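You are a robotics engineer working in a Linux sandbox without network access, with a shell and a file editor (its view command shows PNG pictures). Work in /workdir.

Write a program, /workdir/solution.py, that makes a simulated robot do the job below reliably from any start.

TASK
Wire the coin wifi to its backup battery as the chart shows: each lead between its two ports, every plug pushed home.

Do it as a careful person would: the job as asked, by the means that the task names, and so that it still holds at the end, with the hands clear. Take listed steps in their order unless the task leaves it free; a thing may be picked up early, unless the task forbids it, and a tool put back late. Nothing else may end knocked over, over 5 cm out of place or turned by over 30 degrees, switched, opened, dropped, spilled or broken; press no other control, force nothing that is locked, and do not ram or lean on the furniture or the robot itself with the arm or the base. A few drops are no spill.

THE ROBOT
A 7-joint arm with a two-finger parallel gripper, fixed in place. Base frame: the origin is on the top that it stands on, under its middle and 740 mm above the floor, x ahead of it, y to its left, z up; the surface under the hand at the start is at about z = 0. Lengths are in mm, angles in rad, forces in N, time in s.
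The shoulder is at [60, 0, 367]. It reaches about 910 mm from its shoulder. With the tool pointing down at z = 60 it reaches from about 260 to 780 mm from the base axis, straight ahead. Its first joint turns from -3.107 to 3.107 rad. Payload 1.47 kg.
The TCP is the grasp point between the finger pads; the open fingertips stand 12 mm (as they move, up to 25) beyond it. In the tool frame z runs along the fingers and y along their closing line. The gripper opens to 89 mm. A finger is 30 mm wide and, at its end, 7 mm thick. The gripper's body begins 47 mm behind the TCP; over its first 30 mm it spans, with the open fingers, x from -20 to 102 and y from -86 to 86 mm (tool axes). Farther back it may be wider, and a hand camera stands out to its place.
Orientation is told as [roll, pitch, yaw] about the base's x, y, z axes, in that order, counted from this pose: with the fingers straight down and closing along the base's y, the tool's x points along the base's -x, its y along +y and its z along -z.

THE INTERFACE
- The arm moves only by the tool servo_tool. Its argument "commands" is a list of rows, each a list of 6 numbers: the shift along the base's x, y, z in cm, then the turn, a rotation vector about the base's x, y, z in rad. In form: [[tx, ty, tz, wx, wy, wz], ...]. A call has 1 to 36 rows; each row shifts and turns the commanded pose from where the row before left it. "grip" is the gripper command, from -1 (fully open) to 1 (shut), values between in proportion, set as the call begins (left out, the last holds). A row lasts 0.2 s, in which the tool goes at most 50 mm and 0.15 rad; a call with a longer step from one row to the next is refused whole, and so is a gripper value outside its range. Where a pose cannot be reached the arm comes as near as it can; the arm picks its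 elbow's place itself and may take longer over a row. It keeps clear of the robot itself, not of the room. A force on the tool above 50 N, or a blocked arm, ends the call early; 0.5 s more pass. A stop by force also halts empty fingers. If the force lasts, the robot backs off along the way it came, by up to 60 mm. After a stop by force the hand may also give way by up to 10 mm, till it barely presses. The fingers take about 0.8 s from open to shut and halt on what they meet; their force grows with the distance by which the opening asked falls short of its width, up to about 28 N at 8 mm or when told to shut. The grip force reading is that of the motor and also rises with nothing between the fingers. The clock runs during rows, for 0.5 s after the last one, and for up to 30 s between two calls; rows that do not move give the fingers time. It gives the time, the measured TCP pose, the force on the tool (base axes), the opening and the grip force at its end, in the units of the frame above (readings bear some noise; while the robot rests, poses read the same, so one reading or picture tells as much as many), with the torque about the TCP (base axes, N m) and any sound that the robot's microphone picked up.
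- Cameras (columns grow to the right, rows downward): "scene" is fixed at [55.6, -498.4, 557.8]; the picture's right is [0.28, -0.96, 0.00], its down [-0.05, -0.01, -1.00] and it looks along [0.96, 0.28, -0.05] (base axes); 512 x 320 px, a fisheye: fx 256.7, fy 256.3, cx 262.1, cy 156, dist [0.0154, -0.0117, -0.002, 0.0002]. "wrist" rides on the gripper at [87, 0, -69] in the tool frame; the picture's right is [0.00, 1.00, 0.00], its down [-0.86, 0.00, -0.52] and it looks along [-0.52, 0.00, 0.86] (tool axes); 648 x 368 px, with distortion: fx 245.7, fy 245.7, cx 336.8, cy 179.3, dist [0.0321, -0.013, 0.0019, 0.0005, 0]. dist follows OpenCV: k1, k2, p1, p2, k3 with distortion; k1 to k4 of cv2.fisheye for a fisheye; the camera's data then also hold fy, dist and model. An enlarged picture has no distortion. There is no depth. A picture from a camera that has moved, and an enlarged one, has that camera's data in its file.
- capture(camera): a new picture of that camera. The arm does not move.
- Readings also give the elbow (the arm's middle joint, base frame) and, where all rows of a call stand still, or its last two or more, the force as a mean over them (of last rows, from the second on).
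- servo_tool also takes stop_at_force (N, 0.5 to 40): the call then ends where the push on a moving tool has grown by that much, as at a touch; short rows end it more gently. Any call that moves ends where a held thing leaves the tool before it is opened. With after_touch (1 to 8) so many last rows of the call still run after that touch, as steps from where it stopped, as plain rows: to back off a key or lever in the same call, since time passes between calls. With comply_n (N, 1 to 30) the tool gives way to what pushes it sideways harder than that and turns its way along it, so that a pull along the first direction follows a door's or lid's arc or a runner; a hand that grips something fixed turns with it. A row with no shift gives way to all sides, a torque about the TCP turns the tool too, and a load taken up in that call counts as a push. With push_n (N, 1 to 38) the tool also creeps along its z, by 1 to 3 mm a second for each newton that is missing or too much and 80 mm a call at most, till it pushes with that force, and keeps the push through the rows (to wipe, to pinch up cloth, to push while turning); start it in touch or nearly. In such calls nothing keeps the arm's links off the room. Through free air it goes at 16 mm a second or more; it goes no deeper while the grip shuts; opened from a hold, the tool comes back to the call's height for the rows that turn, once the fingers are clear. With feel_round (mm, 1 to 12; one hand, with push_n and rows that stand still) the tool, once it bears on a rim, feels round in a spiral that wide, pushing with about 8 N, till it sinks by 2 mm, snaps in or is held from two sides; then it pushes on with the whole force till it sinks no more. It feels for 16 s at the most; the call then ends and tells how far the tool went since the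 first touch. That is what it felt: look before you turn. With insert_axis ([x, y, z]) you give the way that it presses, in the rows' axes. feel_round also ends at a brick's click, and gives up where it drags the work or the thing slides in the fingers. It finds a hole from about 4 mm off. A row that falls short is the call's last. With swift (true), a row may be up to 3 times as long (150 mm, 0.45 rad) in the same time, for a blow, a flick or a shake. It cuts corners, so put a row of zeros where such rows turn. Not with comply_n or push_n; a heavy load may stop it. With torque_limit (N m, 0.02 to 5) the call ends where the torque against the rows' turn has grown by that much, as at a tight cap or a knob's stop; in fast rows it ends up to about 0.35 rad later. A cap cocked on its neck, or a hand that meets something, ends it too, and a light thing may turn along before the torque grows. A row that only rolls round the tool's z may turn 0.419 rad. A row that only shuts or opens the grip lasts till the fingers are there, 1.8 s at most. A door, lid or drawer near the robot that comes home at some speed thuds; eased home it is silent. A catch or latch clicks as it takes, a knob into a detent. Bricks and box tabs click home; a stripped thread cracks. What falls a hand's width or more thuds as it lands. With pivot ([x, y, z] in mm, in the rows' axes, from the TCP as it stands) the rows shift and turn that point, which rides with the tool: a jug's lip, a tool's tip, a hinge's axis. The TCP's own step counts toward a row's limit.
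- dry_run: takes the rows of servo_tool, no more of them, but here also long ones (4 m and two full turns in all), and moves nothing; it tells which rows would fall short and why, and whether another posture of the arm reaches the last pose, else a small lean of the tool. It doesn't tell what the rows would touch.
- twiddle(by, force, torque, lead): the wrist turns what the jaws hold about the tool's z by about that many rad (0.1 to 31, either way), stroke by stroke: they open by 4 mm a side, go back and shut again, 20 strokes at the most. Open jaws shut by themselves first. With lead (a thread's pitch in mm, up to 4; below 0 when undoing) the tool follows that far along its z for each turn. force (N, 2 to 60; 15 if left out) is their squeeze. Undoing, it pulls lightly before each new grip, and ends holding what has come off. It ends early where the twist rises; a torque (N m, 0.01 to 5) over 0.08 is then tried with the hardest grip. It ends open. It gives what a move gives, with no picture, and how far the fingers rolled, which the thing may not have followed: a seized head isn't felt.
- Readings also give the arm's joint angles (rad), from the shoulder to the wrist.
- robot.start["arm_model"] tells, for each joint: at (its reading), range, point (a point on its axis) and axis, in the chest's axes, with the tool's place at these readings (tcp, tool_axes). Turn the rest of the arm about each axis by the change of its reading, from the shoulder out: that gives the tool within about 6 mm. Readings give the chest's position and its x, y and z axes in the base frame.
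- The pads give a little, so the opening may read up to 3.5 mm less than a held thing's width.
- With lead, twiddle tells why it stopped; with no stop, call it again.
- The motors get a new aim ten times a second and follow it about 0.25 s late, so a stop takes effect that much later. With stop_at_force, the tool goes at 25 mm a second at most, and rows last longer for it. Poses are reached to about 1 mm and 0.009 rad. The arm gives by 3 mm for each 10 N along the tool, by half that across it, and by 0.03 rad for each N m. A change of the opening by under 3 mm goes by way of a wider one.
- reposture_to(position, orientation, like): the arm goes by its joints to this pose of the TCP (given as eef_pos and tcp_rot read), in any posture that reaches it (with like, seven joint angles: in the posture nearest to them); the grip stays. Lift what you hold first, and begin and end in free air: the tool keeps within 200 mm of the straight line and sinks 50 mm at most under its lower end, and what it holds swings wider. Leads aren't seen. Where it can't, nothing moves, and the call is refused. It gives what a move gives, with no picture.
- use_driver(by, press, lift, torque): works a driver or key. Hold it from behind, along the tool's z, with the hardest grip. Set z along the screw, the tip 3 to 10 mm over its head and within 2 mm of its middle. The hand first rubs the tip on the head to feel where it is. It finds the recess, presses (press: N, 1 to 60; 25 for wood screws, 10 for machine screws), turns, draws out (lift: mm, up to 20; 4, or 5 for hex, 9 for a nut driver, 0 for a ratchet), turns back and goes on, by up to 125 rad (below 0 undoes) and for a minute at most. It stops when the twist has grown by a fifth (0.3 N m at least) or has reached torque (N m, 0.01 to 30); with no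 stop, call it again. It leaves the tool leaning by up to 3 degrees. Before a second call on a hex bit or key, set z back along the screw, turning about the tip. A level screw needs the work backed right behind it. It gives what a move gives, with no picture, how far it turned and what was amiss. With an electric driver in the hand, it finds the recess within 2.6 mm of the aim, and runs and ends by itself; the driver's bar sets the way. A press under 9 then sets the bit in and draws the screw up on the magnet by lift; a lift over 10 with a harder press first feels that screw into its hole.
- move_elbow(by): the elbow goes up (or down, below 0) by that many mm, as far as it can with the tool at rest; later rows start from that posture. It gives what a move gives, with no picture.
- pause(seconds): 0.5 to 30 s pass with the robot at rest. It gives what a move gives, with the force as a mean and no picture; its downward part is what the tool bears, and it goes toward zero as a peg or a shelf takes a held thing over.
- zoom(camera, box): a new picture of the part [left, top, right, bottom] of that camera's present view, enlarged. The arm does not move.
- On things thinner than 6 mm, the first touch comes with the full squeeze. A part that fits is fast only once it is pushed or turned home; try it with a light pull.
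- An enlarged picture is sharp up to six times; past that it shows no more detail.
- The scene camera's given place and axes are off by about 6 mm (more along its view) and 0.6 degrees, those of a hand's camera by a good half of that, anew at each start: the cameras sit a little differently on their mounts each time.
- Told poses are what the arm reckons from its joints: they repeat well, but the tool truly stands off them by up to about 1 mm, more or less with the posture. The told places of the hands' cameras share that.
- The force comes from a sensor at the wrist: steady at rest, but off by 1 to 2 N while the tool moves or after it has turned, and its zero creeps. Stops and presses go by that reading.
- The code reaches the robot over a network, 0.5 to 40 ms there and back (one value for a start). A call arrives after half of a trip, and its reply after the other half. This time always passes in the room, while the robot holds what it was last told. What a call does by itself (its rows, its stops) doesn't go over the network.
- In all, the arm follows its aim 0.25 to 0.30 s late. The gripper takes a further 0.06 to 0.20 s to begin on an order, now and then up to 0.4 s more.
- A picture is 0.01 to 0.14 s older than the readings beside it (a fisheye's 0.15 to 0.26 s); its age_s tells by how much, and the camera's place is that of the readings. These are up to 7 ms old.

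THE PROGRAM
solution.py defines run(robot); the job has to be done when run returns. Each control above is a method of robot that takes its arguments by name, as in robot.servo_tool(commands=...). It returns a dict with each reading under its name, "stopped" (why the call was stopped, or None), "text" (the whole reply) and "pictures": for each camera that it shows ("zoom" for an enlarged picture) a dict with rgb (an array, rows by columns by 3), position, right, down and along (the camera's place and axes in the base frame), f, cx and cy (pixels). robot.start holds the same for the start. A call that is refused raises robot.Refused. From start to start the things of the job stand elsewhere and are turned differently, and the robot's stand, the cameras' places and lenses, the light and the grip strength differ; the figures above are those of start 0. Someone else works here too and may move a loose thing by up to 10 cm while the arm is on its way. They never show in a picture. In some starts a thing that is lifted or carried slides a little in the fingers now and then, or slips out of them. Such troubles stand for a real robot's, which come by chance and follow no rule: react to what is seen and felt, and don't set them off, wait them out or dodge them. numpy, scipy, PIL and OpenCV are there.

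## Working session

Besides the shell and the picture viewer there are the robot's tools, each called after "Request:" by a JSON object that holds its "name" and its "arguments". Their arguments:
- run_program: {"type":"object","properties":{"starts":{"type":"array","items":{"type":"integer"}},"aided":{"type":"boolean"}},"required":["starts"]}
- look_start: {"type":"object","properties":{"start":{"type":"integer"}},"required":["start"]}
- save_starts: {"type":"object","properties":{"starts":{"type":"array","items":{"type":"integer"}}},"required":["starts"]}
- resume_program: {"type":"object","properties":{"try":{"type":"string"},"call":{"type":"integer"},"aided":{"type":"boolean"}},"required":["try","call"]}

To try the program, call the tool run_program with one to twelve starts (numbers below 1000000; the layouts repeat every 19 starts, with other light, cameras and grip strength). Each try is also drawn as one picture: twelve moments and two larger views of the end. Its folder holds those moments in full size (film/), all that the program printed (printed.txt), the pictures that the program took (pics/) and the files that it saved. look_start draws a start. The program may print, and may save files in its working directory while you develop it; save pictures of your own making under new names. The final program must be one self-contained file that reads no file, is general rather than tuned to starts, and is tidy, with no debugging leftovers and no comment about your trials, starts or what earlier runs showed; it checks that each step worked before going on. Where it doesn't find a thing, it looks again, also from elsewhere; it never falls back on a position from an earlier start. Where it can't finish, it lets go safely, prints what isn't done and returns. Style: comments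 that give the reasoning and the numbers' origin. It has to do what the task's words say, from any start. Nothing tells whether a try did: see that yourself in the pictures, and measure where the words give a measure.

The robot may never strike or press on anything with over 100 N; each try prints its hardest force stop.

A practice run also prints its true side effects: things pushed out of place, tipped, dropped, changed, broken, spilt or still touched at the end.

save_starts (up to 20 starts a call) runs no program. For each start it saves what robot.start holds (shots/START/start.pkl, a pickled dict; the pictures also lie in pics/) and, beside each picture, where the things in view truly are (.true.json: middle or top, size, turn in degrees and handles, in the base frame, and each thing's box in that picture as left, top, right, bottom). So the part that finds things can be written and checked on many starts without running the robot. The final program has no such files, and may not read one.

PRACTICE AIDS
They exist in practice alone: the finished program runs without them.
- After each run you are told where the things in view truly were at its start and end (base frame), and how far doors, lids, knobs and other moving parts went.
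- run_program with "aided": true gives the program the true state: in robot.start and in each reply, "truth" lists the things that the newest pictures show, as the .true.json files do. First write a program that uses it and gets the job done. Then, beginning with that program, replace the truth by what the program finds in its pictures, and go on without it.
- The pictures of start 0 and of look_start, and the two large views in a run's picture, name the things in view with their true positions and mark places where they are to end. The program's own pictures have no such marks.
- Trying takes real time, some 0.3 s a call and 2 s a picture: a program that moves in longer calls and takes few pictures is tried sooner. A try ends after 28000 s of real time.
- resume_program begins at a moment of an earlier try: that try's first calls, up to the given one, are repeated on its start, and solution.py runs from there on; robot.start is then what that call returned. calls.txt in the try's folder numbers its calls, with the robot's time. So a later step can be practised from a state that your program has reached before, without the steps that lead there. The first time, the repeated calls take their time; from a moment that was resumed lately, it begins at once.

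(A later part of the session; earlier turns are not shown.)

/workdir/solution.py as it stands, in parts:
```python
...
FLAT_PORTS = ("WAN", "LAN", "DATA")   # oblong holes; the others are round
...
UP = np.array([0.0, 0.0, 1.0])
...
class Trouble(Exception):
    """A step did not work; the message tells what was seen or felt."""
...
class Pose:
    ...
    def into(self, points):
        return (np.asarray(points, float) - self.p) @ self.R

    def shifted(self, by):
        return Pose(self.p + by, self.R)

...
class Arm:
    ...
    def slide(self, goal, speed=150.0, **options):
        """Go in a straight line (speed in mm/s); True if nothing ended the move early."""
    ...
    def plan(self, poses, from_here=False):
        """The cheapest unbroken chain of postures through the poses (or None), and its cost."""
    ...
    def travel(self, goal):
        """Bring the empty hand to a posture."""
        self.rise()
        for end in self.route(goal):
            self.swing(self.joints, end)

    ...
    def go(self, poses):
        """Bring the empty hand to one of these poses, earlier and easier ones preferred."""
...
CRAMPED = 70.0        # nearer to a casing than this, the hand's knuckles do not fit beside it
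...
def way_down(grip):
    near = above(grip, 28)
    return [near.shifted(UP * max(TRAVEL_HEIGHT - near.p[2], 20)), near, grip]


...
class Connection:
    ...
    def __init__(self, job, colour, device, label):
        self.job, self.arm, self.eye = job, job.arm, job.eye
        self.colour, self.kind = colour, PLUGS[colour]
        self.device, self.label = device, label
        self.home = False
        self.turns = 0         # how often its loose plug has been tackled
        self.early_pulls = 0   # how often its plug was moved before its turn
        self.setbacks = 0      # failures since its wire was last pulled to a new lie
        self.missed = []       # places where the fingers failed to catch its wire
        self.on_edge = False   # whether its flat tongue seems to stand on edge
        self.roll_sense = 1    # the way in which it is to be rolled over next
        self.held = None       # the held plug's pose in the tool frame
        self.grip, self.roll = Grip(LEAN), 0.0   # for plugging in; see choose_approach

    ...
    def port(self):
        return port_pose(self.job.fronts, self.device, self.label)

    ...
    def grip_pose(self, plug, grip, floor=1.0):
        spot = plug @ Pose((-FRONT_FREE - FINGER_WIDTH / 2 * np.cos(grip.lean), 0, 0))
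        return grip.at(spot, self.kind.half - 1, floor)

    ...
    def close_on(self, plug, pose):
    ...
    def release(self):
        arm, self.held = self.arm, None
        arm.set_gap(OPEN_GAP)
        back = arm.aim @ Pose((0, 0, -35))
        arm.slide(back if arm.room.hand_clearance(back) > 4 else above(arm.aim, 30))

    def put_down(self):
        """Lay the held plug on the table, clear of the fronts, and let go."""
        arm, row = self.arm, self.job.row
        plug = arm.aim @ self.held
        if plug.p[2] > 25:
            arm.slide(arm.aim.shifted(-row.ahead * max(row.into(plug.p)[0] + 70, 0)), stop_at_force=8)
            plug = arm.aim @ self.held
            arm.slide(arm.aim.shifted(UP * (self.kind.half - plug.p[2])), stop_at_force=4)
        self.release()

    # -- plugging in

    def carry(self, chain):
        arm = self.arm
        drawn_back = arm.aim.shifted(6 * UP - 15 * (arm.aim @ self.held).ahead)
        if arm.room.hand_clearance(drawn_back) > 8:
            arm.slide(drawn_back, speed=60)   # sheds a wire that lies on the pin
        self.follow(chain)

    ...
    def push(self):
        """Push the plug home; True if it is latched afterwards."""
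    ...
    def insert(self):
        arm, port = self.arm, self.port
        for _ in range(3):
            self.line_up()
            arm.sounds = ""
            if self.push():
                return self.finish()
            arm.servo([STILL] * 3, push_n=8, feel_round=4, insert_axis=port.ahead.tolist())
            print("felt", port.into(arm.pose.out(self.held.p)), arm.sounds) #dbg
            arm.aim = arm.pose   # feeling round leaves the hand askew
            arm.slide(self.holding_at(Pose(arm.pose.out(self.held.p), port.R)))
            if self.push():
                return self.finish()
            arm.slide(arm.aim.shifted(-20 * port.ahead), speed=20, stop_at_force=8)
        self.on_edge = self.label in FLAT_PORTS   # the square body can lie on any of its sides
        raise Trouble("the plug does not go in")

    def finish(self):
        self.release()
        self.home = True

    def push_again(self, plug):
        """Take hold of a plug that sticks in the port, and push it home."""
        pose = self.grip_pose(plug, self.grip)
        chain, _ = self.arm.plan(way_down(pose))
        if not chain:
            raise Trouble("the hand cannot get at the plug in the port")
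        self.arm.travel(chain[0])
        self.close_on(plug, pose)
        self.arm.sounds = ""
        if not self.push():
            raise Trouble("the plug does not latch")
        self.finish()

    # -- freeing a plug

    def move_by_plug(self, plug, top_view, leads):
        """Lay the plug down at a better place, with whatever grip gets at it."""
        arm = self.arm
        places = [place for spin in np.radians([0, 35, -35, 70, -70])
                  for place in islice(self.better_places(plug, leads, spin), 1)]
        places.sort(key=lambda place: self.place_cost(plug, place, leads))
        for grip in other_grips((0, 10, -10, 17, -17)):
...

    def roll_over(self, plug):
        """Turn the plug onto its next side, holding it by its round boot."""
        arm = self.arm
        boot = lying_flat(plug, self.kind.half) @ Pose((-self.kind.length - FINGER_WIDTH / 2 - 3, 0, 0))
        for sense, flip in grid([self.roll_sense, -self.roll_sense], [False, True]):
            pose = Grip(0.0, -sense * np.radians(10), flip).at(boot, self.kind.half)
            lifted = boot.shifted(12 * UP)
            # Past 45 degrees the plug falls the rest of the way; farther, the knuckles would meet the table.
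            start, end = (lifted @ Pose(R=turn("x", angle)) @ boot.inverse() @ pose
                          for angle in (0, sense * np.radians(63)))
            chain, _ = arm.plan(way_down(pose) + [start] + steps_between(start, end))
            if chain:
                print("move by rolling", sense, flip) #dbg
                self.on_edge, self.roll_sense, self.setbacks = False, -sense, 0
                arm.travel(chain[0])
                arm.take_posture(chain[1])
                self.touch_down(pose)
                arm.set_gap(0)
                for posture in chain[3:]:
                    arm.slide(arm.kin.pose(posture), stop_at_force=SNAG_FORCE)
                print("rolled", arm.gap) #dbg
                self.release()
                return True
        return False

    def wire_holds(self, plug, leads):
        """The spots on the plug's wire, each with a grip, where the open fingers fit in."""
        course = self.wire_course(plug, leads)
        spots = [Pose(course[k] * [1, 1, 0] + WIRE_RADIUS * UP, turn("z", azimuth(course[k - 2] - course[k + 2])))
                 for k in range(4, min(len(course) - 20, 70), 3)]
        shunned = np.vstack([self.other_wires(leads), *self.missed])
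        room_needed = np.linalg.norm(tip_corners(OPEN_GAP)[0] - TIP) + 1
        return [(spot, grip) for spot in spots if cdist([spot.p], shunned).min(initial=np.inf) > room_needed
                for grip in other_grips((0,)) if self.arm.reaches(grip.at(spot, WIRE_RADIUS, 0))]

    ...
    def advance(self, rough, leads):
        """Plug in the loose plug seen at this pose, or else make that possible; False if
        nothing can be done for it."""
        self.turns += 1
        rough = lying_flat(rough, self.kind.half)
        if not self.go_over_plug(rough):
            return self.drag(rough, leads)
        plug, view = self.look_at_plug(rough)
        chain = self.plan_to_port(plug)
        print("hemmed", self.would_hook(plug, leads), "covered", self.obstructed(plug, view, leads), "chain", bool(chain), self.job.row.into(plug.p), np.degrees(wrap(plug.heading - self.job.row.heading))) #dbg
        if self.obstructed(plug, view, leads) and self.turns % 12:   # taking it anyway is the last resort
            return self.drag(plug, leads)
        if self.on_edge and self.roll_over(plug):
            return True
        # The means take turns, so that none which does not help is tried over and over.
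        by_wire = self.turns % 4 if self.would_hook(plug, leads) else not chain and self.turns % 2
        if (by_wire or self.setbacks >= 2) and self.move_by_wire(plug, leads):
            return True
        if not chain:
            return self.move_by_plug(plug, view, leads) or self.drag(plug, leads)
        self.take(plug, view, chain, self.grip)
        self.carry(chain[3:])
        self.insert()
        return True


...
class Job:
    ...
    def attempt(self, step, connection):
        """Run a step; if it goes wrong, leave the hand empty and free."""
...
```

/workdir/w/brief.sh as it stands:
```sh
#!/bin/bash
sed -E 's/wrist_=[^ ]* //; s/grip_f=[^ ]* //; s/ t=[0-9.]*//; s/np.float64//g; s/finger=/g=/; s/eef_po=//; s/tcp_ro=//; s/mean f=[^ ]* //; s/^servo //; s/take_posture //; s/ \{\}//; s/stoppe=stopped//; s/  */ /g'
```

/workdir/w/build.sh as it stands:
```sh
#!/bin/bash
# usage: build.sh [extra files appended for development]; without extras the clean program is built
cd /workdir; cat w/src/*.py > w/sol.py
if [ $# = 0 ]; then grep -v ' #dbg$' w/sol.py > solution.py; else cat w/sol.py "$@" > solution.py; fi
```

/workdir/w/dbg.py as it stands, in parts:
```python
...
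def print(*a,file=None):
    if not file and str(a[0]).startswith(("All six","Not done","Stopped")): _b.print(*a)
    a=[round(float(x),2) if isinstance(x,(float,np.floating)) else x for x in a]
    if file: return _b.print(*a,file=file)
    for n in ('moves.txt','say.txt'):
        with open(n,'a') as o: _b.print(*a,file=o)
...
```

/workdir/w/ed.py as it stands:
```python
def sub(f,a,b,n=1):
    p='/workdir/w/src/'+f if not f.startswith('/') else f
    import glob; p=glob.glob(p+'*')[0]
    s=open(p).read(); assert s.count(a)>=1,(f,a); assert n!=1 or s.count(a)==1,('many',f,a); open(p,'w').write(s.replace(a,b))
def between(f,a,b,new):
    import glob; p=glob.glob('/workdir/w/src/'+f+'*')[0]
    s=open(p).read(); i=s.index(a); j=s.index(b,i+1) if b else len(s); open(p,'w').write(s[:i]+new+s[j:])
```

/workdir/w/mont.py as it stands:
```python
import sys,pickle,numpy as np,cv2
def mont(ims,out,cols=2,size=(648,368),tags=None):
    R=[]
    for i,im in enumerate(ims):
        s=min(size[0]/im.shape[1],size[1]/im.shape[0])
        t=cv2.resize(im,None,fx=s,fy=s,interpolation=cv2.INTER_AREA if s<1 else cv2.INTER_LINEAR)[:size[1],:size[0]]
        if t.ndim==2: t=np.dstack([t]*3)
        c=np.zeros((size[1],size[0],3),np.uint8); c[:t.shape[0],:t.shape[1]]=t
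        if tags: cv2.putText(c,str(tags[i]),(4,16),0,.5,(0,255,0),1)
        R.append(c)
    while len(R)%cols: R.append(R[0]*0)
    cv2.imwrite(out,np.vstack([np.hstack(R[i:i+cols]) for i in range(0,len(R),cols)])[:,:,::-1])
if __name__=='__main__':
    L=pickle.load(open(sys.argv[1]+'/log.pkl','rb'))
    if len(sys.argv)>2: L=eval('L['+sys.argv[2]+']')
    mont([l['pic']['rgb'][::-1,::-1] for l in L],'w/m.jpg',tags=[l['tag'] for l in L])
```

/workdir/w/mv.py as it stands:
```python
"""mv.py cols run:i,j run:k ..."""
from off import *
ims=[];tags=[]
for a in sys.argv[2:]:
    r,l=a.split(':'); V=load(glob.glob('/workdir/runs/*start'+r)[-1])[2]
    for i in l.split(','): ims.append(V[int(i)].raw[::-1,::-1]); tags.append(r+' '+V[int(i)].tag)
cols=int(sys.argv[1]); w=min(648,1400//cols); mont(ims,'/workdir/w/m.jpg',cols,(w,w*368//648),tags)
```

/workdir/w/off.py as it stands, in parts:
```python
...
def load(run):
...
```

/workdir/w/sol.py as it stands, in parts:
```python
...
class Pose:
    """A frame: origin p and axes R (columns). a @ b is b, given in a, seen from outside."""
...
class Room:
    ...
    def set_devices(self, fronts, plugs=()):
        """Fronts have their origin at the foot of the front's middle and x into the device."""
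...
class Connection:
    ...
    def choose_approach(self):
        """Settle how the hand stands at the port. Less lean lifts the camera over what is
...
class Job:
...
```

Request:
{"name": "run_program", "arguments": {"starts": [3117,4034,4035,4001,4003,5024], "aided": true}}

```text
start 3117: the program ran to its end; ended at 204 s after 142 calls; force stops 0; side effects: none; picture: runs/026_start3117/film.png
truly, at the start (base frame, mm): red lead middle [626.0, 308.0, 4.0]; red plug middle [825.0, 277.0, 7.0], turned -95.0 degrees; red plug middle [436.0, 369.0, 11.0], turned -115.0 degrees; yellow lead middle [392.0, 285.0, 3.0]; yellow plug middle [575.0, 349.0, 8.0], turned -68.0 degrees; yellow plug middle [205.0, 234.0, 8.0], turned -76.0 degrees; blue lead middle [417.0, 356.0, 2.0]; blue plug middle [736.0, 392.0, 7.0], turned -84.0 degrees; blue plug middle [97.0, 321.0, 7.0], turned -84.0 degrees; wiring chart middle [562.0, -78.0, 175.0], turned -180.0 degrees
truly, at the end (base frame, mm): red lead middle [568.0, 271.0, 4.0]; red plug middle [763.0, 274.0, 7.0], turned -79.0 degrees; red plug middle [409.0, 360.0, 9.0], turned -141.0 degrees; yellow lead middle [439.0, 271.0, 26.0]; yellow plug middle [495.0, 172.0, 50.0], turned 180.0 degrees; yellow plug middle [363.0, 173.0, 51.0], turned 0.0 degrees; blue lead middle [417.0, 357.0, 2.0]; blue plug middle [736.0, 392.0, 7.0], turned -84.0 degrees; blue plug middle [97.0, 321.0, 7.0], turned -84.0 degrees; wiring chart middle [562.0, -78.0, 175.0], turned -180.0 degrees
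Not done: red lead to battery 12 V; red lead to router POWER; blue lead to battery 5 V; blue lead to coin box POWER

start 4034: the program ran to its end; ended at 208 s after 142 calls; force stops 0; side effects: none; picture: runs/026_start4034/film.png
truly, at the start (base frame, mm): red lead middle [210.0, -387.0, 3.0]; red plug middle [173.0, -189.0, 7.0], turned 11.0 degrees; red plug middle [247.0, -585.0, 7.0], turned 10.0 degrees; yellow lead middle [199.0, -567.0, 4.0]; yellow plug middle [258.0, -383.0, 8.0], turned -19.0 degrees; blue lead middle [98.0, -360.0, 2.0]; blue plug middle [155.0, -44.0, 7.0], turned -10.0 degrees; blue plug middle [41.0, -677.0, 7.0], turned -10.0 degrees; wiring chart middle [531.0, -404.0, 175.0], turned -94.0 degrees
truly, at the end (base frame, mm): red lead middle [174.0, -387.0, 3.0]; red plug middle [172.0, -186.0, 7.0], turned 13.0 degrees; yellow lead middle [179.0, -511.0, 26.0]; yellow plug middle [278.0, -455.0, 50.0], turned -90.0 degrees; yellow plug middle [278.0, -587.0, 50.0], turned 90.0 degrees; blue lead middle [98.0, -360.0, 2.0]; blue plug middle [155.0, -44.0, 7.0], turned -10.0 degrees; blue plug middle [41.0, -677.0, 7.0], turned -10.0 degrees; wiring chart middle [531.0, -404.0, 175.0], turned -94.0 degrees
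Not done: red lead to battery 12 V; red lead to router POWER; blue lead to battery 5 V; blue lead to coin box POWER

start 4035: the program ran to its end; ended at 222 s after 142 calls; force stops 0; side effects: none; picture: runs/026_start4035/film.png
truly, at the start (base frame, mm): red lead middle [154.0, -451.0, 4.0]; red plug middle [167.0, -249.0, 7.0], turned -2.0 degrees; red plug middle [142.0, -652.0, 7.0], turned -2.0 degrees; yellow lead middle [155.0, -577.0, 4.0]; yellow plug middle [194.0, -399.0, 8.0], turned -28.0 degrees; yellow plug middle [145.0, -764.0, 8.0], turned -11.0 degrees; blue lead middle [205.0, -370.0, 2.0]; blue plug middle [245.0, -690.0, 7.0], turned 7.0 degrees
truly, at the end (base frame, mm): red lead middle [137.0, -462.0, 4.0]; red plug middle [165.0, -262.0, 7.0], turned -4.0 degrees; yellow lead middle [180.0, -559.0, 25.0]; yellow plug middle [278.0, -505.0, 50.0], turned -90.0 degrees; yellow plug middle [278.0, -637.0, 50.0], turned 90.0 degrees; blue lead middle [188.0, -340.0, 4.0]; wiring chart middle [557.0, -384.0, 175.0], turned -81.0 degrees
Not done: red lead to battery 12 V; red lead to router POWER; blue lead to battery 5 V; blue lead to coin box POWER

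start 4001: the program ran to its end; ended at 170 s after 119 calls; force stops 0; side effects: none; picture: runs/026_start4001/film.png
truly, at the start (base frame, mm): red lead middle [444.0, -132.0, 3.0]; red plug middle [333.0, 36.0, 7.0], turned 33.0 degrees; red plug middle [555.0, -301.0, 7.0], turned 32.0 degrees; yellow lead middle [569.0, -283.0, 3.0]; yellow plug middle [405.0, -179.0, 8.0], turned 58.0 degrees; yellow plug middle [732.0, -387.0, 8.0], turned 58.0 degrees; blue lead middle [408.0, -218.0, 2.0]; blue plug middle [229.0, 48.0, 7.0], turned 34.0 degrees; blue plug middle [589.0, -485.0, 7.0], turned 34.0 degrees; wiring chart middle [739.0, 47.0, 175.0], turned -34.0 degrees
truly, at the end (base frame, mm): red lead middle [447.0, -129.0, 3.0]; red plug middle [333.0, 36.0, 7.0], turned 34.0 degrees; yellow lead middle [560.0, -237.0, 25.0]; yellow plug middle [589.0, -126.0, 50.0], turned -45.0 degrees; yellow plug middle [682.0, -219.0, 50.0], turned 135.0 degrees; blue lead middle [408.0, -218.0, 2.0]; blue plug middle [229.0, 48.0, 7.0], turned 34.0 degrees; wiring chart middle [739.0, 47.0, 175.0], turned -34.0 degrees
Not done: red lead to battery 12 V; red lead to router POWER; blue lead to battery 5 V; blue lead to coin box POWER

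start 4003: the program ran to its end; ended at 178 s after 122 calls; force stops 0; side effects: none; picture: runs/026_start4003/film.png
truly, at the start (base frame, mm): red lead middle [388.0, -76.0, 3.0]; red plug middle [261.0, 81.0, 7.0], turned 39.0 degrees; red plug middle [516.0, -232.0, 7.0], turned 39.0 degrees; yellow lead middle [485.0, -262.0, 3.0]; yellow plug middle [336.0, -138.0, 8.0], turned 50.0 degrees; yellow plug middle [634.0, -386.0, 8.0], turned 50.0 degrees; blue lead middle [440.0, -255.0, 4.0]; blue plug middle [719.0, -394.0, 7.0], turned 54.0 degrees
truly, at the end (base frame, mm): red lead middle [388.0, -76.0, 3.0]; red plug middle [516.0, -232.0, 7.0], turned 39.0 degrees; yellow lead middle [523.0, -270.0, 27.0]; yellow plug middle [553.0, -161.0, 50.0], turned -45.0 degrees; yellow plug middle [647.0, -255.0, 50.0], turned 135.0 degrees; blue lead middle [439.0, -256.0, 3.0]; blue plug middle [719.0, -394.0, 7.0], turned 54.0 degrees; wiring chart middle [661.0, 97.0, 175.0], turned -50.0 degrees
Not done: red lead to battery 12 V; red lead to router POWER; blue lead to battery 5 V; blue lead to coin box POWER

start 5024: the program ran to its end; ended at 256 s after 164 calls; force stops 0; side effects: none; picture: runs/026_start5024/film.png
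truly, at the start (base frame, mm): red lead middle [344.0, 276.0, 3.0]; red plug middle [156.0, 348.0, 7.0], turned 71.0 degrees; red plug middle [536.0, 213.0, 7.0], turned 72.0 degrees; yellow lead middle [524.0, 328.0, 3.0]; yellow plug middle [335.0, 292.0, 8.0], turned 100.0 degrees; yellow plug middle [713.0, 365.0, 8.0], turned 101.0 degrees; blue lead middle [278.0, 215.0, 2.0]; blue plug middle [597.0, 175.0, 7.0], turned 83.0 degrees
truly, at the end (base frame, mm): red lead middle [346.0, 249.0, 3.0]; red plug middle [154.0, 303.0, 7.0], turned 67.0 degrees; red plug middle [533.0, 187.0, 7.0], turned 67.0 degrees; yellow lead middle [511.0, 279.0, 26.0]; yellow plug middle [455.0, 378.0, 50.0], turned 0.0 degrees; yellow plug middle [587.0, 378.0, 50.0], turned -180.0 degrees; blue lead middle [277.0, 213.0, 2.0]; blue plug middle [597.0, 173.0, 7.0], turned 91.0 degrees; wiring chart middle [399.0, 584.0, 175.0], turned 3.0 degrees
Not done: red lead to battery 12 V; red lead to router POWER; blue lead to battery 5 V; blue lead to coin box POWER
```

```bash
cd /workdir/w; python3 ev.py '026_*'; for d in /workdir/runs/026_*; do grep -h "^SAME\|^row\|^rolled" $d/say.txt | xargs; grep -o "VIEW [0-9]* _release" $d/moves.txt | xargs; done
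```

```text
--- 026_start3117
13yR (-193,34,112d) roll-1.0; 17yR (-193,35,107d) IN; 23yC (-72,-342,-60d) roll1.0; 27yC (-70,-342,-63d) IN
--- 026_start4001
13yR (-182,49,103d) roll-1.0; 17yR (-180,51,102d) IN; 23yC (-94,-341,-74d) IN
--- 026_start4003
13yR (-151,127,95d) roll-1.0; 17yR (-152,128,99d) IN; 23yC (-95,-281,-42d) IN
--- 026_start4034
16yR (-50,12,46d) roll-1.0; 20yR (-51,16,54d) IN; 26yC (-149,-364,-88d) IN
--- 026_start4035
16yR (-98,74,62d) roll-1.0; 20yR (-99,78,69d) IN; 26yC (-143,-319,-91d) IN
--- 026_start5024
16yR (-99,76,100d) roll-1.0; 20yR (-99,79,103d) IN; 26yC X(-12,-320,-51d) w104>-116,-260; 30yC (-109,-254,-40d) IN
row 2 0.69 [550. 160. 0.] -93.0 SAME 0 rolled 0.0 rolled 7.8
VIEW 15 _release VIEW 25 _release
row 2 0.84 [560. -80. 0.] 45.0 SAME 0 rolled 7.0
VIEW 15 _release
row 2 0.81 [ 520. -120. 0.] 45.0 SAME 1 rolled 7.1
VIEW 15 _release
row 2 0.77 [ 290. -400. 0.] 0.0 SAME 1 rolled 7.3
VIEW 18 _release
row 2 0.69 [ 290. -440. 0.] -3.0 SAME 0 rolled 6.9
VIEW 18 _release
row 2 0.65 [400. 380. 0.] 90.0 SAME 1 rolled 6.8
VIEW 18 _release
```

```bash
cd /workdir/w; sed -i "s#glob.glob('/workdir/runs/\*start'+r)\[-1\]#sorted(glob.glob('/workdir/runs/*start'+r+'*'))[-1]#" mv.py; python3 mv.py 3 4001:14,15,18 4003:14,15,18 3117:24,25,28; grep -A12 "move by rolling" /workdir/runs/026_start4001/moves.txt | ./brief.sh | cut -c1-170 | tail -8;  grep -B6 -A3 "^rolled" /workdir/runs/026_start4001/moves.txt | ./brief.sh | cut -c1-170
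```

```text
slide<touch_down [435.2,-193.2,27.7] [0.176,0.0,2.574] force=[0.0,0.4,0.5] g=26.1 joint =[-0.044,0.583,-0.335,2.358,0.044,0.271,0.195]
set_gap<roll_over {'grip': 1.0} [435.2,-193.2,27.6] [0.176,0.0,2.574] force=[0.3,0.1,0.2] g=7.0 joint =[-0.044,0.583,-0.335,2.358,0.044,0.269,0.195]
slide<roll_over {'stop_at_force': 5.0} [435.5,-193.0,41.3] [0.176,0.0,2.574] force=[-0.1,-0.1,-0.5] g=7.0 joint =[-0.024,0.541,-0.356,2.37,0.03,0.302,0.201]
slide<roll_over {'stop_at_force': 5.0} [431.2,-198.8,38.8] [-0.192,0.002,2.574] force=[0.0,0.2,0.0] g=7.0 joint =[-0.723,0.513,0.188,2.384,0.386,0.269,-0.361]
slide<roll_over {'stop_at_force': 5.0} [427.8,-205.5,36.0] [-0.558,0.0,2.567] force=[-0.6,0.0,-0.1] g=7.0 joint =[-1.201,0.649,0.483,2.288,0.613,0.463,-0.789]
slide<roll_over {'stop_at_force': 5.0} [422.6,-211.1,33.4] [-0.927,0.0,2.572] force=[0.0,0.1,-0.5] g=7.0 joint =[-1.428,0.86,0.527,2.119,0.644,0.78,-0.997]
rolled 7.0
VIEW 15 _release<roll_over
slide<touch_down [435.2,-193.2,27.7] [0.176,0.0,2.574] force=[0.0,0.4,0.5] g=26.1 joint =[-0.044,0.583,-0.335,2.358,0.044,0.271,0.195]
set_gap<roll_over {'grip': 1.0} [435.2,-193.2,27.6] [0.176,0.0,2.574] force=[0.3,0.1,0.2] g=7.0 joint =[-0.044,0.583,-0.335,2.358,0.044,0.269,0.195]
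slide<roll_over {'stop_at_force': 5.0} [435.5,-193.0,41.3] [0.176,0.0,2.574] force=[-0.1,-0.1,-0.5] g=7.0 joint =[-0.024,0.541,-0.356,2.37,0.03,0.302,0.201]
slide<roll_over {'stop_at_force': 5.0} [431.2,-198.8,38.8] [-0.192,0.002,2.574] force=[0.0,0.2,0.0] g=7.0 joint =[-0.723,0.513,0.188,2.384,0.386,0.269,-0.361]
slide<roll_over {'stop_at_force': 5.0} [427.8,-205.5,36.0] [-0.558,0.0,2.567] force=[-0.6,0.0,-0.1] g=7.0 joint =[-1.201,0.649,0.483,2.288,0.613,0.463,-0.789]
slide<roll_over {'stop_at_force': 5.0} [422.6,-211.1,33.4] [-0.927,0.0,2.572] force=[0.0,0.1,-0.5] g=7.0 joint =[-1.428,0.86,0.527,2.119,0.644,0.78,-0.997]
rolled 7.0
VIEW 15 _release<roll_over
set_gap<release {'grip': 0.4157303370786517} [422.6,-211.1,33.3] [-0.927,0.0,2.572] force=[0.1,-0.1,-0.2] g=26.1 joint =[-1.428,0.86,0.527,2.119,0.644,0.78,-0.997]
slide<release [407.7,-235.0,54.4] [-0.927,0.0,2.572] force=[0.2,-0.1,-0.1] g=26.1 joint =[-1.463,0.803,0.506,2.105,0.614,0.866,-0.979]
```

View /workdir/w/m.jpg

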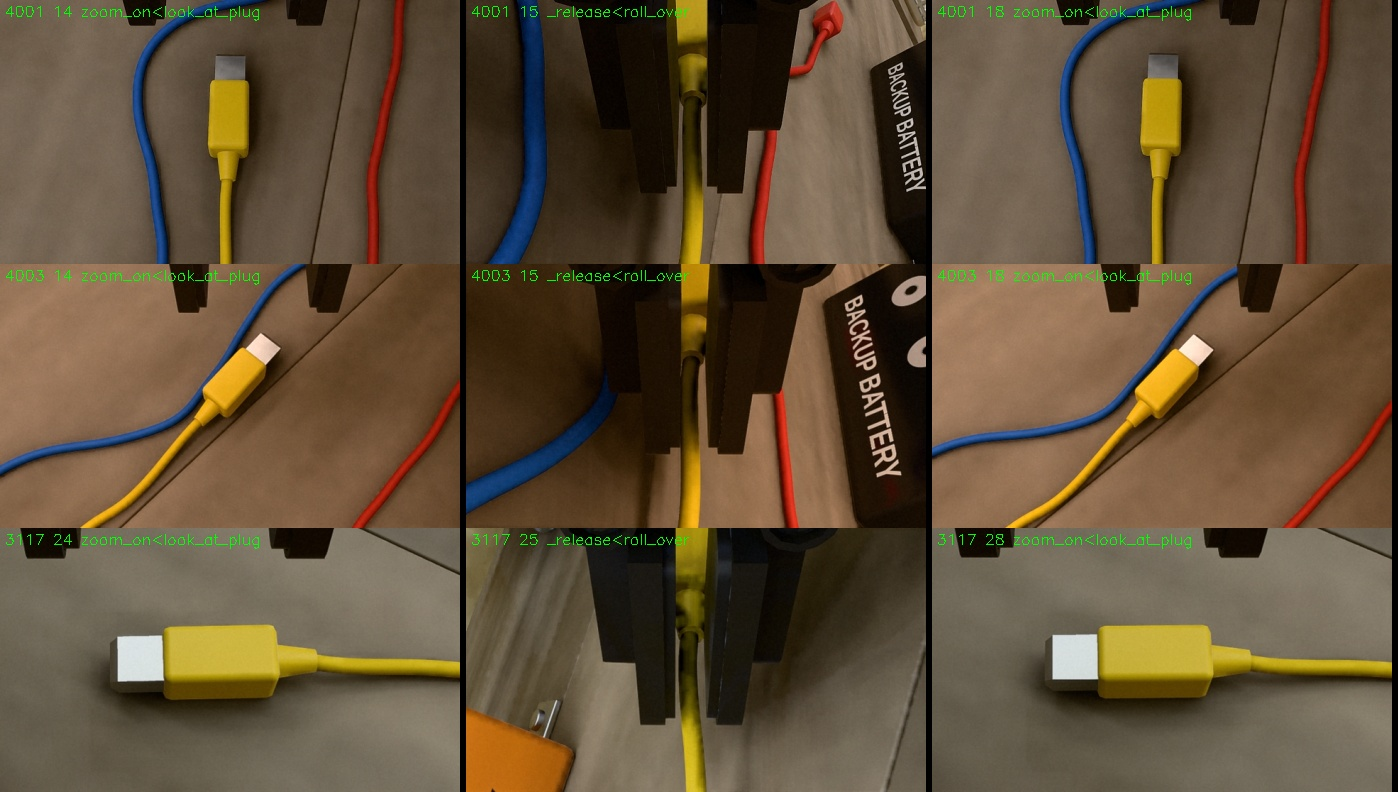

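```bash
cd /workdir/w; cat > callno.py <<'E'
"""callno.py NNN_startS view..."""
from off import *
d='/workdir/runs/'+sys.argv[1]; V=load(d)[2]; C=[l.split() for l in open(d+'/calls.txt')]
for i in sys.argv[2:]:
    t=V[int(i)].e['t']; print(V[int(i)].tag,t,[' '.join(c) for c in C if abs(float(c[1])-t)<0.35])
E
python3 callno.py 025_start4036 50 123; ./build.sh w/dbg.py
```

```text
50 look_over_table<work_on 478.3 ['270 478.3 s servo_tool', '271 478.3 s capture']
123 look_over_table<work_on 1264.7 ['701 1264.7 s servo_tool', '702 1264.7 s capture']
```

Request:
{"name": "resume_program", "arguments": {"try": "025_start4036", "call": 702, "aided": true}}

```text
start 4036: the program ran to its end; ended at 1465 s after 58 calls; force stops 0; side effects: none; picture: runs/027_start4036/film.png
truly, at the start (base frame, mm): red lead middle [344.0, 276.0, 3.0]; red plug middle [156.0, 348.0, 7.0], turned 71.0 degrees; red plug middle [536.0, 213.0, 7.0], turned 72.0 degrees; yellow lead middle [524.0, 328.0, 3.0]; yellow plug middle [335.0, 292.0, 8.0], turned 100.0 degrees; yellow plug middle [713.0, 365.0, 8.0], turned 101.0 degrees; blue lead middle [278.0, 215.0, 2.0]; blue plug middle [-41.0, 256.0, 7.0], turned 83.0 degrees; blue plug middle [597.0, 175.0, 7.0], turned 83.0 degrees
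truly, at the end (base frame, mm): red lead middle [328.0, 292.0, 20.0]; red plug middle [221.0, 371.0, 45.0], turned 0.0 degrees; red plug middle [345.0, 376.0, 50.0], turned -179.0 degrees; yellow lead middle [489.0, 310.0, 22.0]; yellow plug middle [528.0, 344.0, 10.0], turned -143.0 degrees; yellow plug middle [587.0, 378.0, 50.0], turned 180.0 degrees; blue lead middle [368.0, 292.0, 18.0]; blue plug middle [120.0, 376.0, 50.0], turned 1.0 degrees; blue plug middle [652.0, 376.0, 50.0], turned 178.0 degrees; wiring chart middle [399.0, 584.0, 175.0], turned 3.0 degrees
Stopped: the ports were not made out
Not done: red lead to battery 12 V; red lead to router POWER; yellow lead to router LAN; yellow lead to coin box DATA; blue lead to battery 5 V; blue lead to coin box POWER
```

```bash
cd /workdir/w; ls /workdir/runs | tail -3; python3 ev.py '027_*'
```

```text
026_start4035
026_start5024
027_start4036
--- 027_start4036
```

```bash
cd /workdir/w; cat > mkres.py <<'E'
"""mkres.py NNN_startS homeflags -> res.py"""
from off import *
arm,eye,V,fr=load('/workdir/runs/'+sys.argv[1])
L=lambda P:f'Pose({P.p.tolist()},np.array({P.R.tolist()}))'
open('res.py','w').write(f'''
# ---- development only: resume with the calibration of the earlier try
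def _survey(s):
    s.fronts={{{','.join(f'"{n}":{L(P)}' for n,P in fr.items())}}}
    s.eye.mount_error={L(eye.mount_error)}; s.eye.gains=np.array({eye.gains.tolist()})
    for c,h in zip(s.connections,"{sys.argv[2]}"):
        s.arm.room.set_devices(s.fronts, [o.port for o in s.connections if o is not c]); c.choose_approach(); c.home=h=="1"
Job.survey=_survey
''')
E
python3 mkres.py 025_start4036 010111; ./build.sh w/dbg.py w/res.py
```

```text
(no output)
```

Request:
{"name": "resume_program", "arguments": {"try": "025_start4036", "call": 702, "aided": true}}

```text
start 4036: the program did not end by itself; ended at 1736 s after 297 calls; force stops 0; side effects: the physics blew up; net red lead is still touched; net yellow lead is still touched; net blue lead is still touched; pressed on the robot itself with the arm or base; pressed on island with the arm or base; picture: runs/028_start4036/film.png
truly, at the start (base frame, mm): red lead middle [344.0, 276.0, 3.0]; red plug middle [156.0, 348.0, 7.0], turned 71.0 degrees; red plug middle [536.0, 213.0, 7.0], turned 72.0 degrees; yellow lead middle [524.0, 328.0, 3.0]; yellow plug middle [335.0, 292.0, 8.0], turned 100.0 degrees; yellow plug middle [713.0, 365.0, 8.0], turned 101.0 degrees; blue lead middle [278.0, 215.0, 2.0]; blue plug middle [-41.0, 256.0, 7.0], turned 83.0 degrees; blue plug middle [597.0, 175.0, 7.0], turned 83.0 degrees
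```

```bash
cd /workdir/w; python3 ev.py '028_*'
```

```text
--- 028_start4036
15rB !fingers_closed_to_; 21rB !fingers_closed_to_; 27rB !plug_not_on_table,; 33rB !plug_not_on_table,; 39rB !plug_not_on_table,; 45rB !plug_not_on_table,; 48yR (-117,-144,-81d) felt felt felt !plug_does_not_go_i clr-r(-10,182) w195>-157,97 clr-r(-55,172) w85>-140,172; 64yR (-70,-84,-9d) roll1.0 IN
```

```bash
cd /workdir/w; grep -A22 "move by rolling" /workdir/runs/028_start4036/moves.txt | ./brief.sh | cut -c1-260; cat /workdir/runs/028_start4036/printed.txt | tail; python3 mv.py 3 4036:26,28,47,63,64,65
```

```text
move by rolling 1.0 0.0
swing<travel [ 0.93 0.42 -0.3 2.27 -0.02 0.35 2.41] [467.5,276.0,111.7] [-0.176,0.002,1.416] force=[-0.3,0.6,0.5] g=26.0 joint =[0.942,0.419,-0.307,2.272,-0.021,0.351,2.412]
roll_over<advance [ 0.91 0.57 -0.26 2.25 0.05 0.22 2.37] [467.3,275.7,56.6] [-0.174,0.0,1.417] force=[0.3,0.2,0.4] g=26.0 joint =[0.897,0.572,-0.255,2.246,0.03,0.222,2.386]
slide<touch_down [470.7,275.2,43.2] [-0.175,0.0,1.415] force=[-0.2,0.3,0.5] g=26.0 joint =[0.881,0.618,-0.241,2.227,0.04,0.195,2.379]
slide<touch_down {'stop_at_force': 3} in row 7: the force on the tool changed by as much as was asked; the comman [471.6,275.3,33.9] [-0.175,0.0,1.415] force=[0.2,0.1,0.5] g=26.0 joint =[0.873,0.646,-0.232,2.215,0.049,0.178,2.374]
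slide<touch_down [471.6,275.3,34.0] [-0.175,0.0,1.415] force=[0.4,0.3,0.4] g=26.0 joint =[0.873,0.646,-0.232,2.215,0.047,0.178,2.374]
set_gap<roll_over {'grip': 1.0} [472.0,274.9,34.6] [-0.175,-0.002,1.415] force=[0.7,0.0,1.8] g=0.0 joint =[0.873,0.644,-0.232,2.217,0.047,0.176,2.374]
slide<roll_over {'stop_at_force': 5.0} [473.0,274.3,40.3] [-0.175,0.0,1.415] force=[-0.1,0.0,0.0] g=0.0 joint =[0.874,0.628,-0.237,2.218,0.045,0.192,2.37]
slide<roll_over {'stop_at_force': 5.0} [480.1,273.4,38.3] [0.19,-0.002,1.419] force=[-0.1,-0.2,0.1] g=0.0 joint =[0.536,0.705,0.005,1.934,0.194,0.658,2.098]
slide<roll_over {'stop_at_force': 5.0} [487.7,271.9,35.3] [0.559,0.002,1.419] force=[0.3,0.0,0.2] g=0.0 joint =[0.386,0.944,0.072,1.511,0.262,1.176,2.002]
slide<roll_over {'stop_at_force': 5.0} [494.2,270.3,31.4] [0.93,0.0,1.417] force=[-0.4,0.3,-0.1] g=0.0 joint =[0.298,1.391,0.129,0.801,0.298,1.78,2.035]
rolled 0.0
set_gap<release {'grip': 0.4157303370786517} in row 1: the simulation cannot go on; the commanded pose is now the measur [2409.9,-3137.2,305.1] [2.313,-0.009,1.529] force=[245.7,-325.3,833.6] g=16.1 joint =[0.145,0.607,0.059,0.319,0.136,0.775,0.871] heard=snap
```

View /workdir/w/m.jpg

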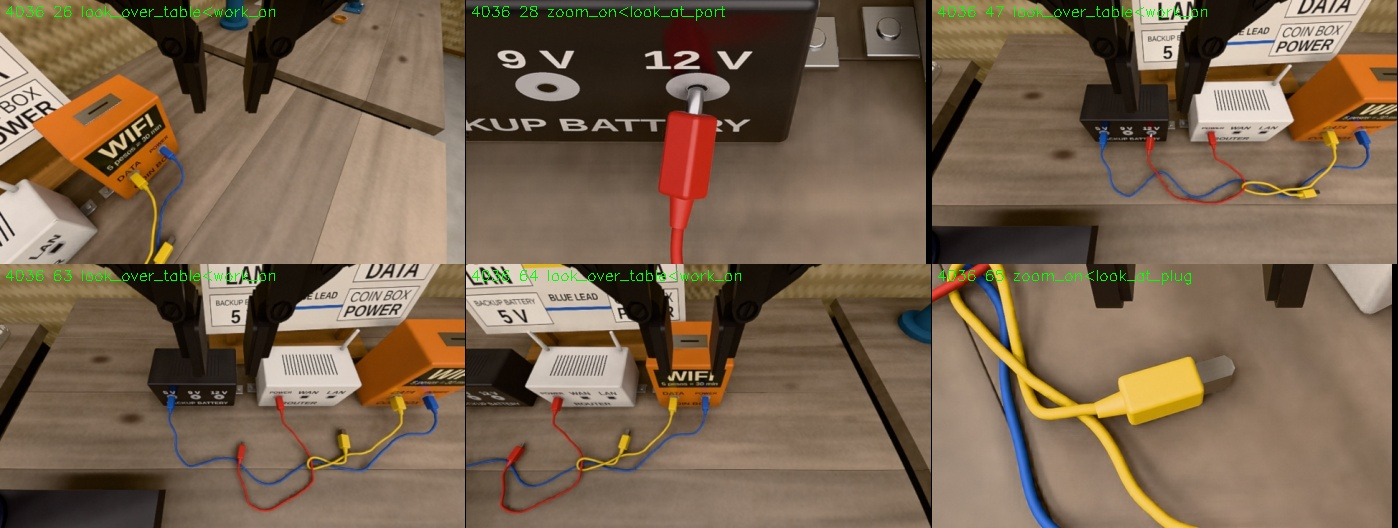

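View /workdir/runs/028_start4036/film.png

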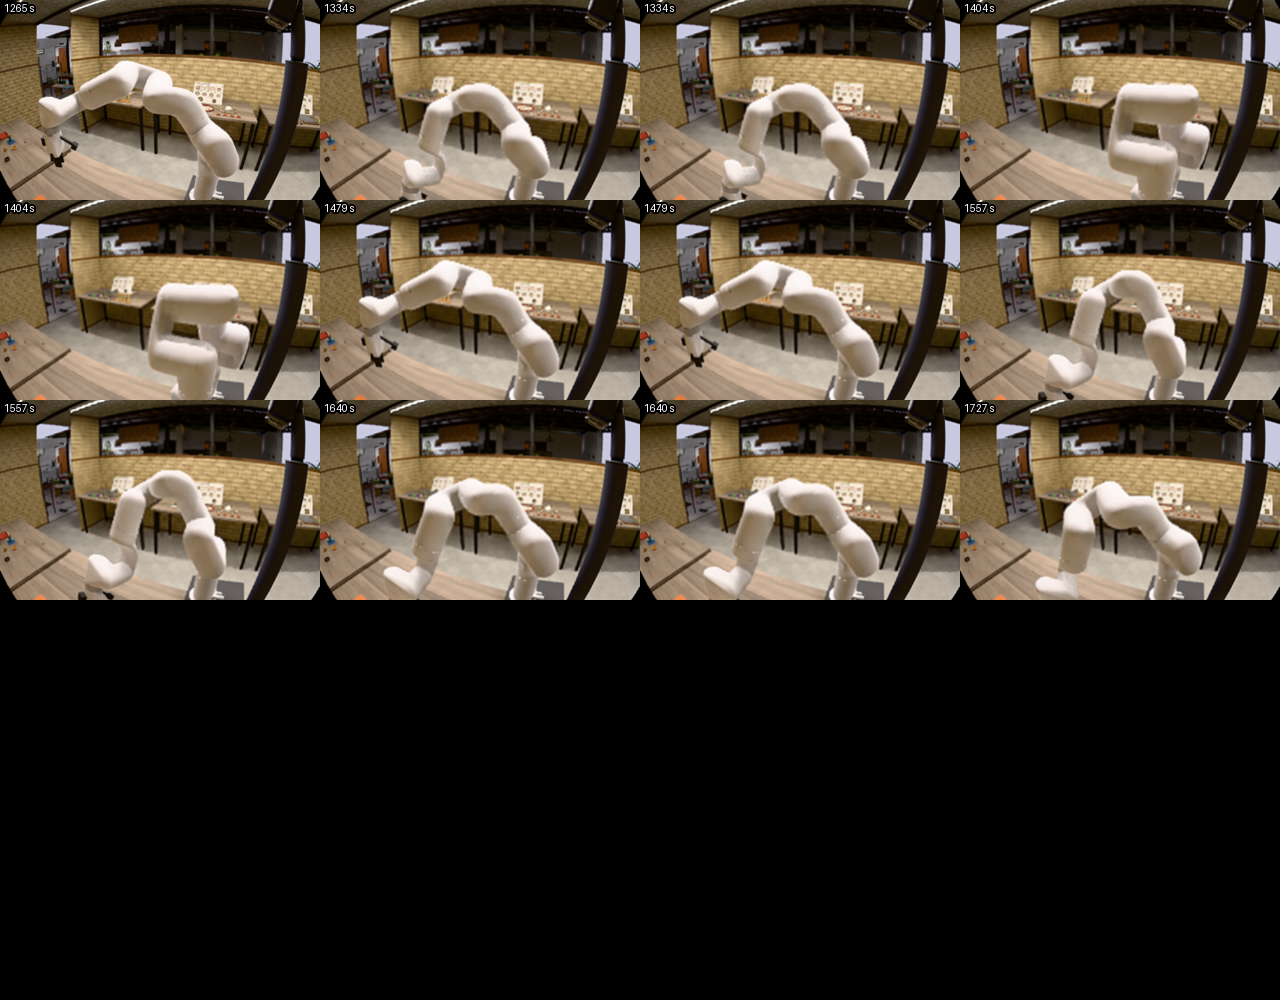

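```bash
cd /workdir/w; cat > e5.py <<'E'
from ed import *
between('i','    def roll_over(','    def wire_holds(','')
sub('i','''        self.on_edge = False   # whether its flat tongue seems to stand on edge
        self.roll_sense = 1    # the way in which it is to be rolled over next
''','')
sub('i','''        if self.on_edge and self.roll_over(plug):
            return True
''','')
sub('i','''        self.on_edge = self.label in FLAT_PORTS   # the square body can lie on any of its sides
''','''        if self.label in FLAT_PORTS:
            # The square body may have lain on its side, with the tongue on edge. Let go a
            # little above the table, it is turned back by the twist in its wire.
            self.put_down(25)
''')
between('i','    def put_down(','    # -- plugging in','''    def put_down(self, height=0.0):
        """Lower the held plug to this height above the table, clear of the fronts, and let go."""
        arm, row = self.arm, self.job.row
        plug = arm.aim @ self.held
        if plug.p[2] > 25:
            arm.slide(arm.aim.shifted(-row.ahead * max(row.into(plug.p)[0] + CRAMPED, 0)), stop_at_force=8)
            plug = arm.aim @ self.held
            arm.slide(arm.aim.shifted(UP * (height + self.kind.half - plug.p[2])), stop_at_force=4)
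        self.release()

''')
between('i','    def push_again(','    # -- freeing a plug','''    def push_again(self, plug):
        """Take hold of a plug that sticks in the port, and push it home. One that is less
        than half in droops, so it is gripped lower and laid down for a fresh start."""
        droops = self.port.into(plug.p)[0] < -self.kind.pin / 2
        pose = self.grip_pose(plug.shifted(-13 * droops * UP), self.grip)
        chain, _ = self.arm.plan(way_down(pose))
        if not chain:
            raise Trouble("the hand cannot get at the plug in the port")
        self.arm.travel(chain[0])
        self.close_on(plug, pose)
        self.arm.sounds = ""
        if droops:
            self.put_down()
        elif self.push():
            self.finish()
        else:
            raise Trouble("the plug does not latch")

''')
E
python3 e5.py; ./build.sh w/dbg.py w/res.py; cat >> /workdir/solution.py <<'E'
def _wire(s):
    for c in s.connections:
        for _ in range(7):
            if not c.home: s.attempt(s.work_on,c)
Job.wire_up=_wire
E
```

```text
(no output)
```

Request:
{"name": "resume_program", "arguments": {"try": "025_start4036", "call": 702, "aided": true}}

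```text
start 4036: the program ran to its end; ended at 2407 s after 628 calls; force stops 0; side effects: none; picture: runs/029_start4036/film.png
truly, at the start (base frame, mm): red lead middle [344.0, 276.0, 3.0]; red plug middle [156.0, 348.0, 7.0], turned 71.0 degrees; red plug middle [536.0, 213.0, 7.0], turned 72.0 degrees; yellow lead middle [524.0, 328.0, 3.0]; yellow plug middle [335.0, 292.0, 8.0], turned 100.0 degrees; yellow plug middle [713.0, 365.0, 8.0], turned 101.0 degrees; blue lead middle [278.0, 215.0, 2.0]; blue plug middle [-41.0, 256.0, 7.0], turned 83.0 degrees; blue plug middle [597.0, 175.0, 7.0], turned 83.0 degrees
truly, at the end (base frame, mm): red lead middle [330.0, 288.0, 22.0]; red plug middle [222.0, 369.0, 45.0], turned 2.0 degrees; red plug middle [345.0, 375.0, 50.0], turned -179.0 degrees; yellow lead middle [480.0, 288.0, 24.0]; yellow plug middle [468.0, 337.0, 13.0], turned -153.0 degrees; yellow plug middle [586.0, 376.0, 50.0], turned 177.0 degrees; blue lead middle [369.0, 295.0, 18.0]; blue plug middle [120.0, 376.0, 50.0], turned 1.0 degrees; blue plug middle [652.0, 376.0, 50.0], turned 178.0 degrees; wiring chart middle [399.0, 584.0, 175.0], turned 3.0 degrees
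Not done: red lead to battery 12 V; yellow lead to router LAN
```

```bash
cd /workdir/w; python3 ev.py '029_*'
```

```text
--- 029_start4036
15rB !fingers_closed_to_; 21rB !fingers_closed_to_; 27rB w207>-127,180; 34rB !fingers_closed_to_; 40rB !fingers_closed_to_; 43yR (-11,-88,-4d) felt felt felt !plug_does_not_go_i; 53yR (-37,-81,-18d) felt felt felt !plug_does_not_go_i; 63yR (-43,-84,-10d) felt felt felt !plug_does_not_go_i; 73yR (-45,-92,-20d) felt felt felt !plug_does_not_go_i; 83yR (-41,-82,-16d) felt felt felt !plug_does_not_go_i; 93yR (-49,-84,-11d) felt felt felt !plug_does_not_go_i; 103yR (-42,-70,-6d) felt felt felt !plug_does_not_go_i
```

```bash
cd /workdir/w; grep -B7 "fingers closed" /workdir/runs/029_start4036/moves.txt | ./brief.sh | cut -c1-230 | head -18;  grep "put_down" /workdir/runs/029_start4036/moves.txt | ./brief.sh | cut -c1-230 | head -6; python3 mv.py 3 4036:16,41,44,46,54,64
```

```text
VIEW 16 zoom_on<look_at_port
in port red lead to battery 12 V 0.99 [-6.74 -0.09 0.01] 0.9
swing<travel [ 0.67 -0.01 0.36 2.46 0.67 0.35 1.98] [300.3,420.0,239.0] [-0.03,-0.456,1.613] force=[0.3,-0.2,0.1] g=26.0 joint =[0.792,-0.005,0.239,2.456,0.667,0.36,1.976]
swing<travel [0.36 0.26 0.63 2.57 1.28 0.37 1.29] [234.7,354.5,111.9] [0.286,-0.48,1.516] force=[0.3,0.0,0.1] g=26.0 joint =[0.374,0.253,0.618,2.573,1.283,0.365,1.293]
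slide<close_on [232.4,354.0,75.5] [0.286,-0.48,1.516] force=[0.0,0.2,0.0] g=26.0 joint =[0.377,0.417,0.625,2.519,1.419,0.265,1.103]
slide<close_on {'stop_at_force': 6} [227.5,354.1,57.9] [0.286,-0.48,1.516] force=[0.2,-0.1,0.1] g=26.0 joint =[0.38,0.496,0.63,2.487,1.517,0.22,0.983]
set_gap<close_on {'grip': 1.0} [226.0,353.4,57.9] [0.293,-0.487,1.519] force=[-2.5,-1.3,0.8] g=18.3 joint =[0.374,0.497,0.632,2.491,1.525,0.23,0.965]
red lead to battery 12 V: the fingers closed to 18.3 mm, which is not the plug's width
--
VIEW 22 zoom_on<look_at_port
in port red lead to battery 12 V 0.99 [-6.6 -0.12 0.01] 0.9
swing<travel [ 0.64 -0. 0.4 2.47 0.67 0.33 1.98] [300.3,421.3,237.7] [-0.044,-0.452,1.616] force=[0.2,-0.4,-0.4] g=25.7 joint =[0.791,0.0,0.25,2.459,0.651,0.337,1.995]
swing<travel [0.3 0.27 0.7 2.58 1.28 0.32 1.29] [234.2,354.3,111.9] [0.267,-0.484,1.522] force=[0.1,-0.3,0.0] g=25.7 joint =[0.312,0.262,0.695,2.58,1.302,0.323,1.276]
slide<close_on [232.1,354.2,75.5] [0.269,-0.482,1.522] force=[0.2,-0.3,0.0] g=25.7 joint =[0.318,0.435,0.695,2.522,1.436,0.218,1.079]
slide<close_on {'stop_at_force': 6} [226.9,354.4,58.7] [0.269,-0.482,1.522] force=[0.0,0.0,0.0] g=25.7 joint =[0.323,0.517,0.7,2.487,1.546,0.169,0.942]
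set_gap<close_on {'grip': 1.0} [225.5,353.9,58.6] [0.27,-0.482,1.525] force=[-2.4,-0.7,0.4] g=18.0 joint =[0.323,0.517,0.7,2.491,1.541,0.171,0.944]
red lead to battery 12 V: the fingers closed to 18.0 mm, which is not the plug's width
--
slide<put_down {'stop_at_force': 8} [452.8,292.1,71.8] [0.026,-0.454,1.572] force=[0.3,0.1,-0.2] g=14.9 joint =[0.288,0.536,0.297,2.241,0.981,0.305,1.161]
slide<put_down {'stop_at_force': 4} [452.9,292.2,54.7] [0.026,-0.454,1.572] force=[0.1,0.0,0.3] g=14.9 joint =[0.274,0.592,0.316,2.218,1.011,0.272,1.115]
slide<put_down {'stop_at_force': 8} [455.3,293.5,74.5] [-0.026,-0.431,1.588] force=[0.1,0.0,-0.2] g=14.9 joint =[0.321,0.524,0.291,2.251,1.009,0.246,1.148]
slide<put_down {'stop_at_force': 4} [455.4,294.1,56.0] [-0.026,-0.431,1.586] force=[0.1,0.0,0.1] g=14.9 joint =[0.3,0.586,0.319,2.227,1.047,0.208,1.093]
slide<put_down {'stop_at_force': 8} [458.4,290.9,74.7] [0.023,-0.494,1.565] force=[0.3,-0.2,-0.1] g=15.2 joint =[0.281,0.536,0.286,2.227,1.073,0.333,1.068]
slide<put_down {'stop_at_force': 4} [458.0,291.9,56.0] [0.023,-0.494,1.565] force=[0.2,0.2,0.2] g=15.2 joint =[0.267,0.595,0.307,2.201,1.112,0.3,1.012]
```

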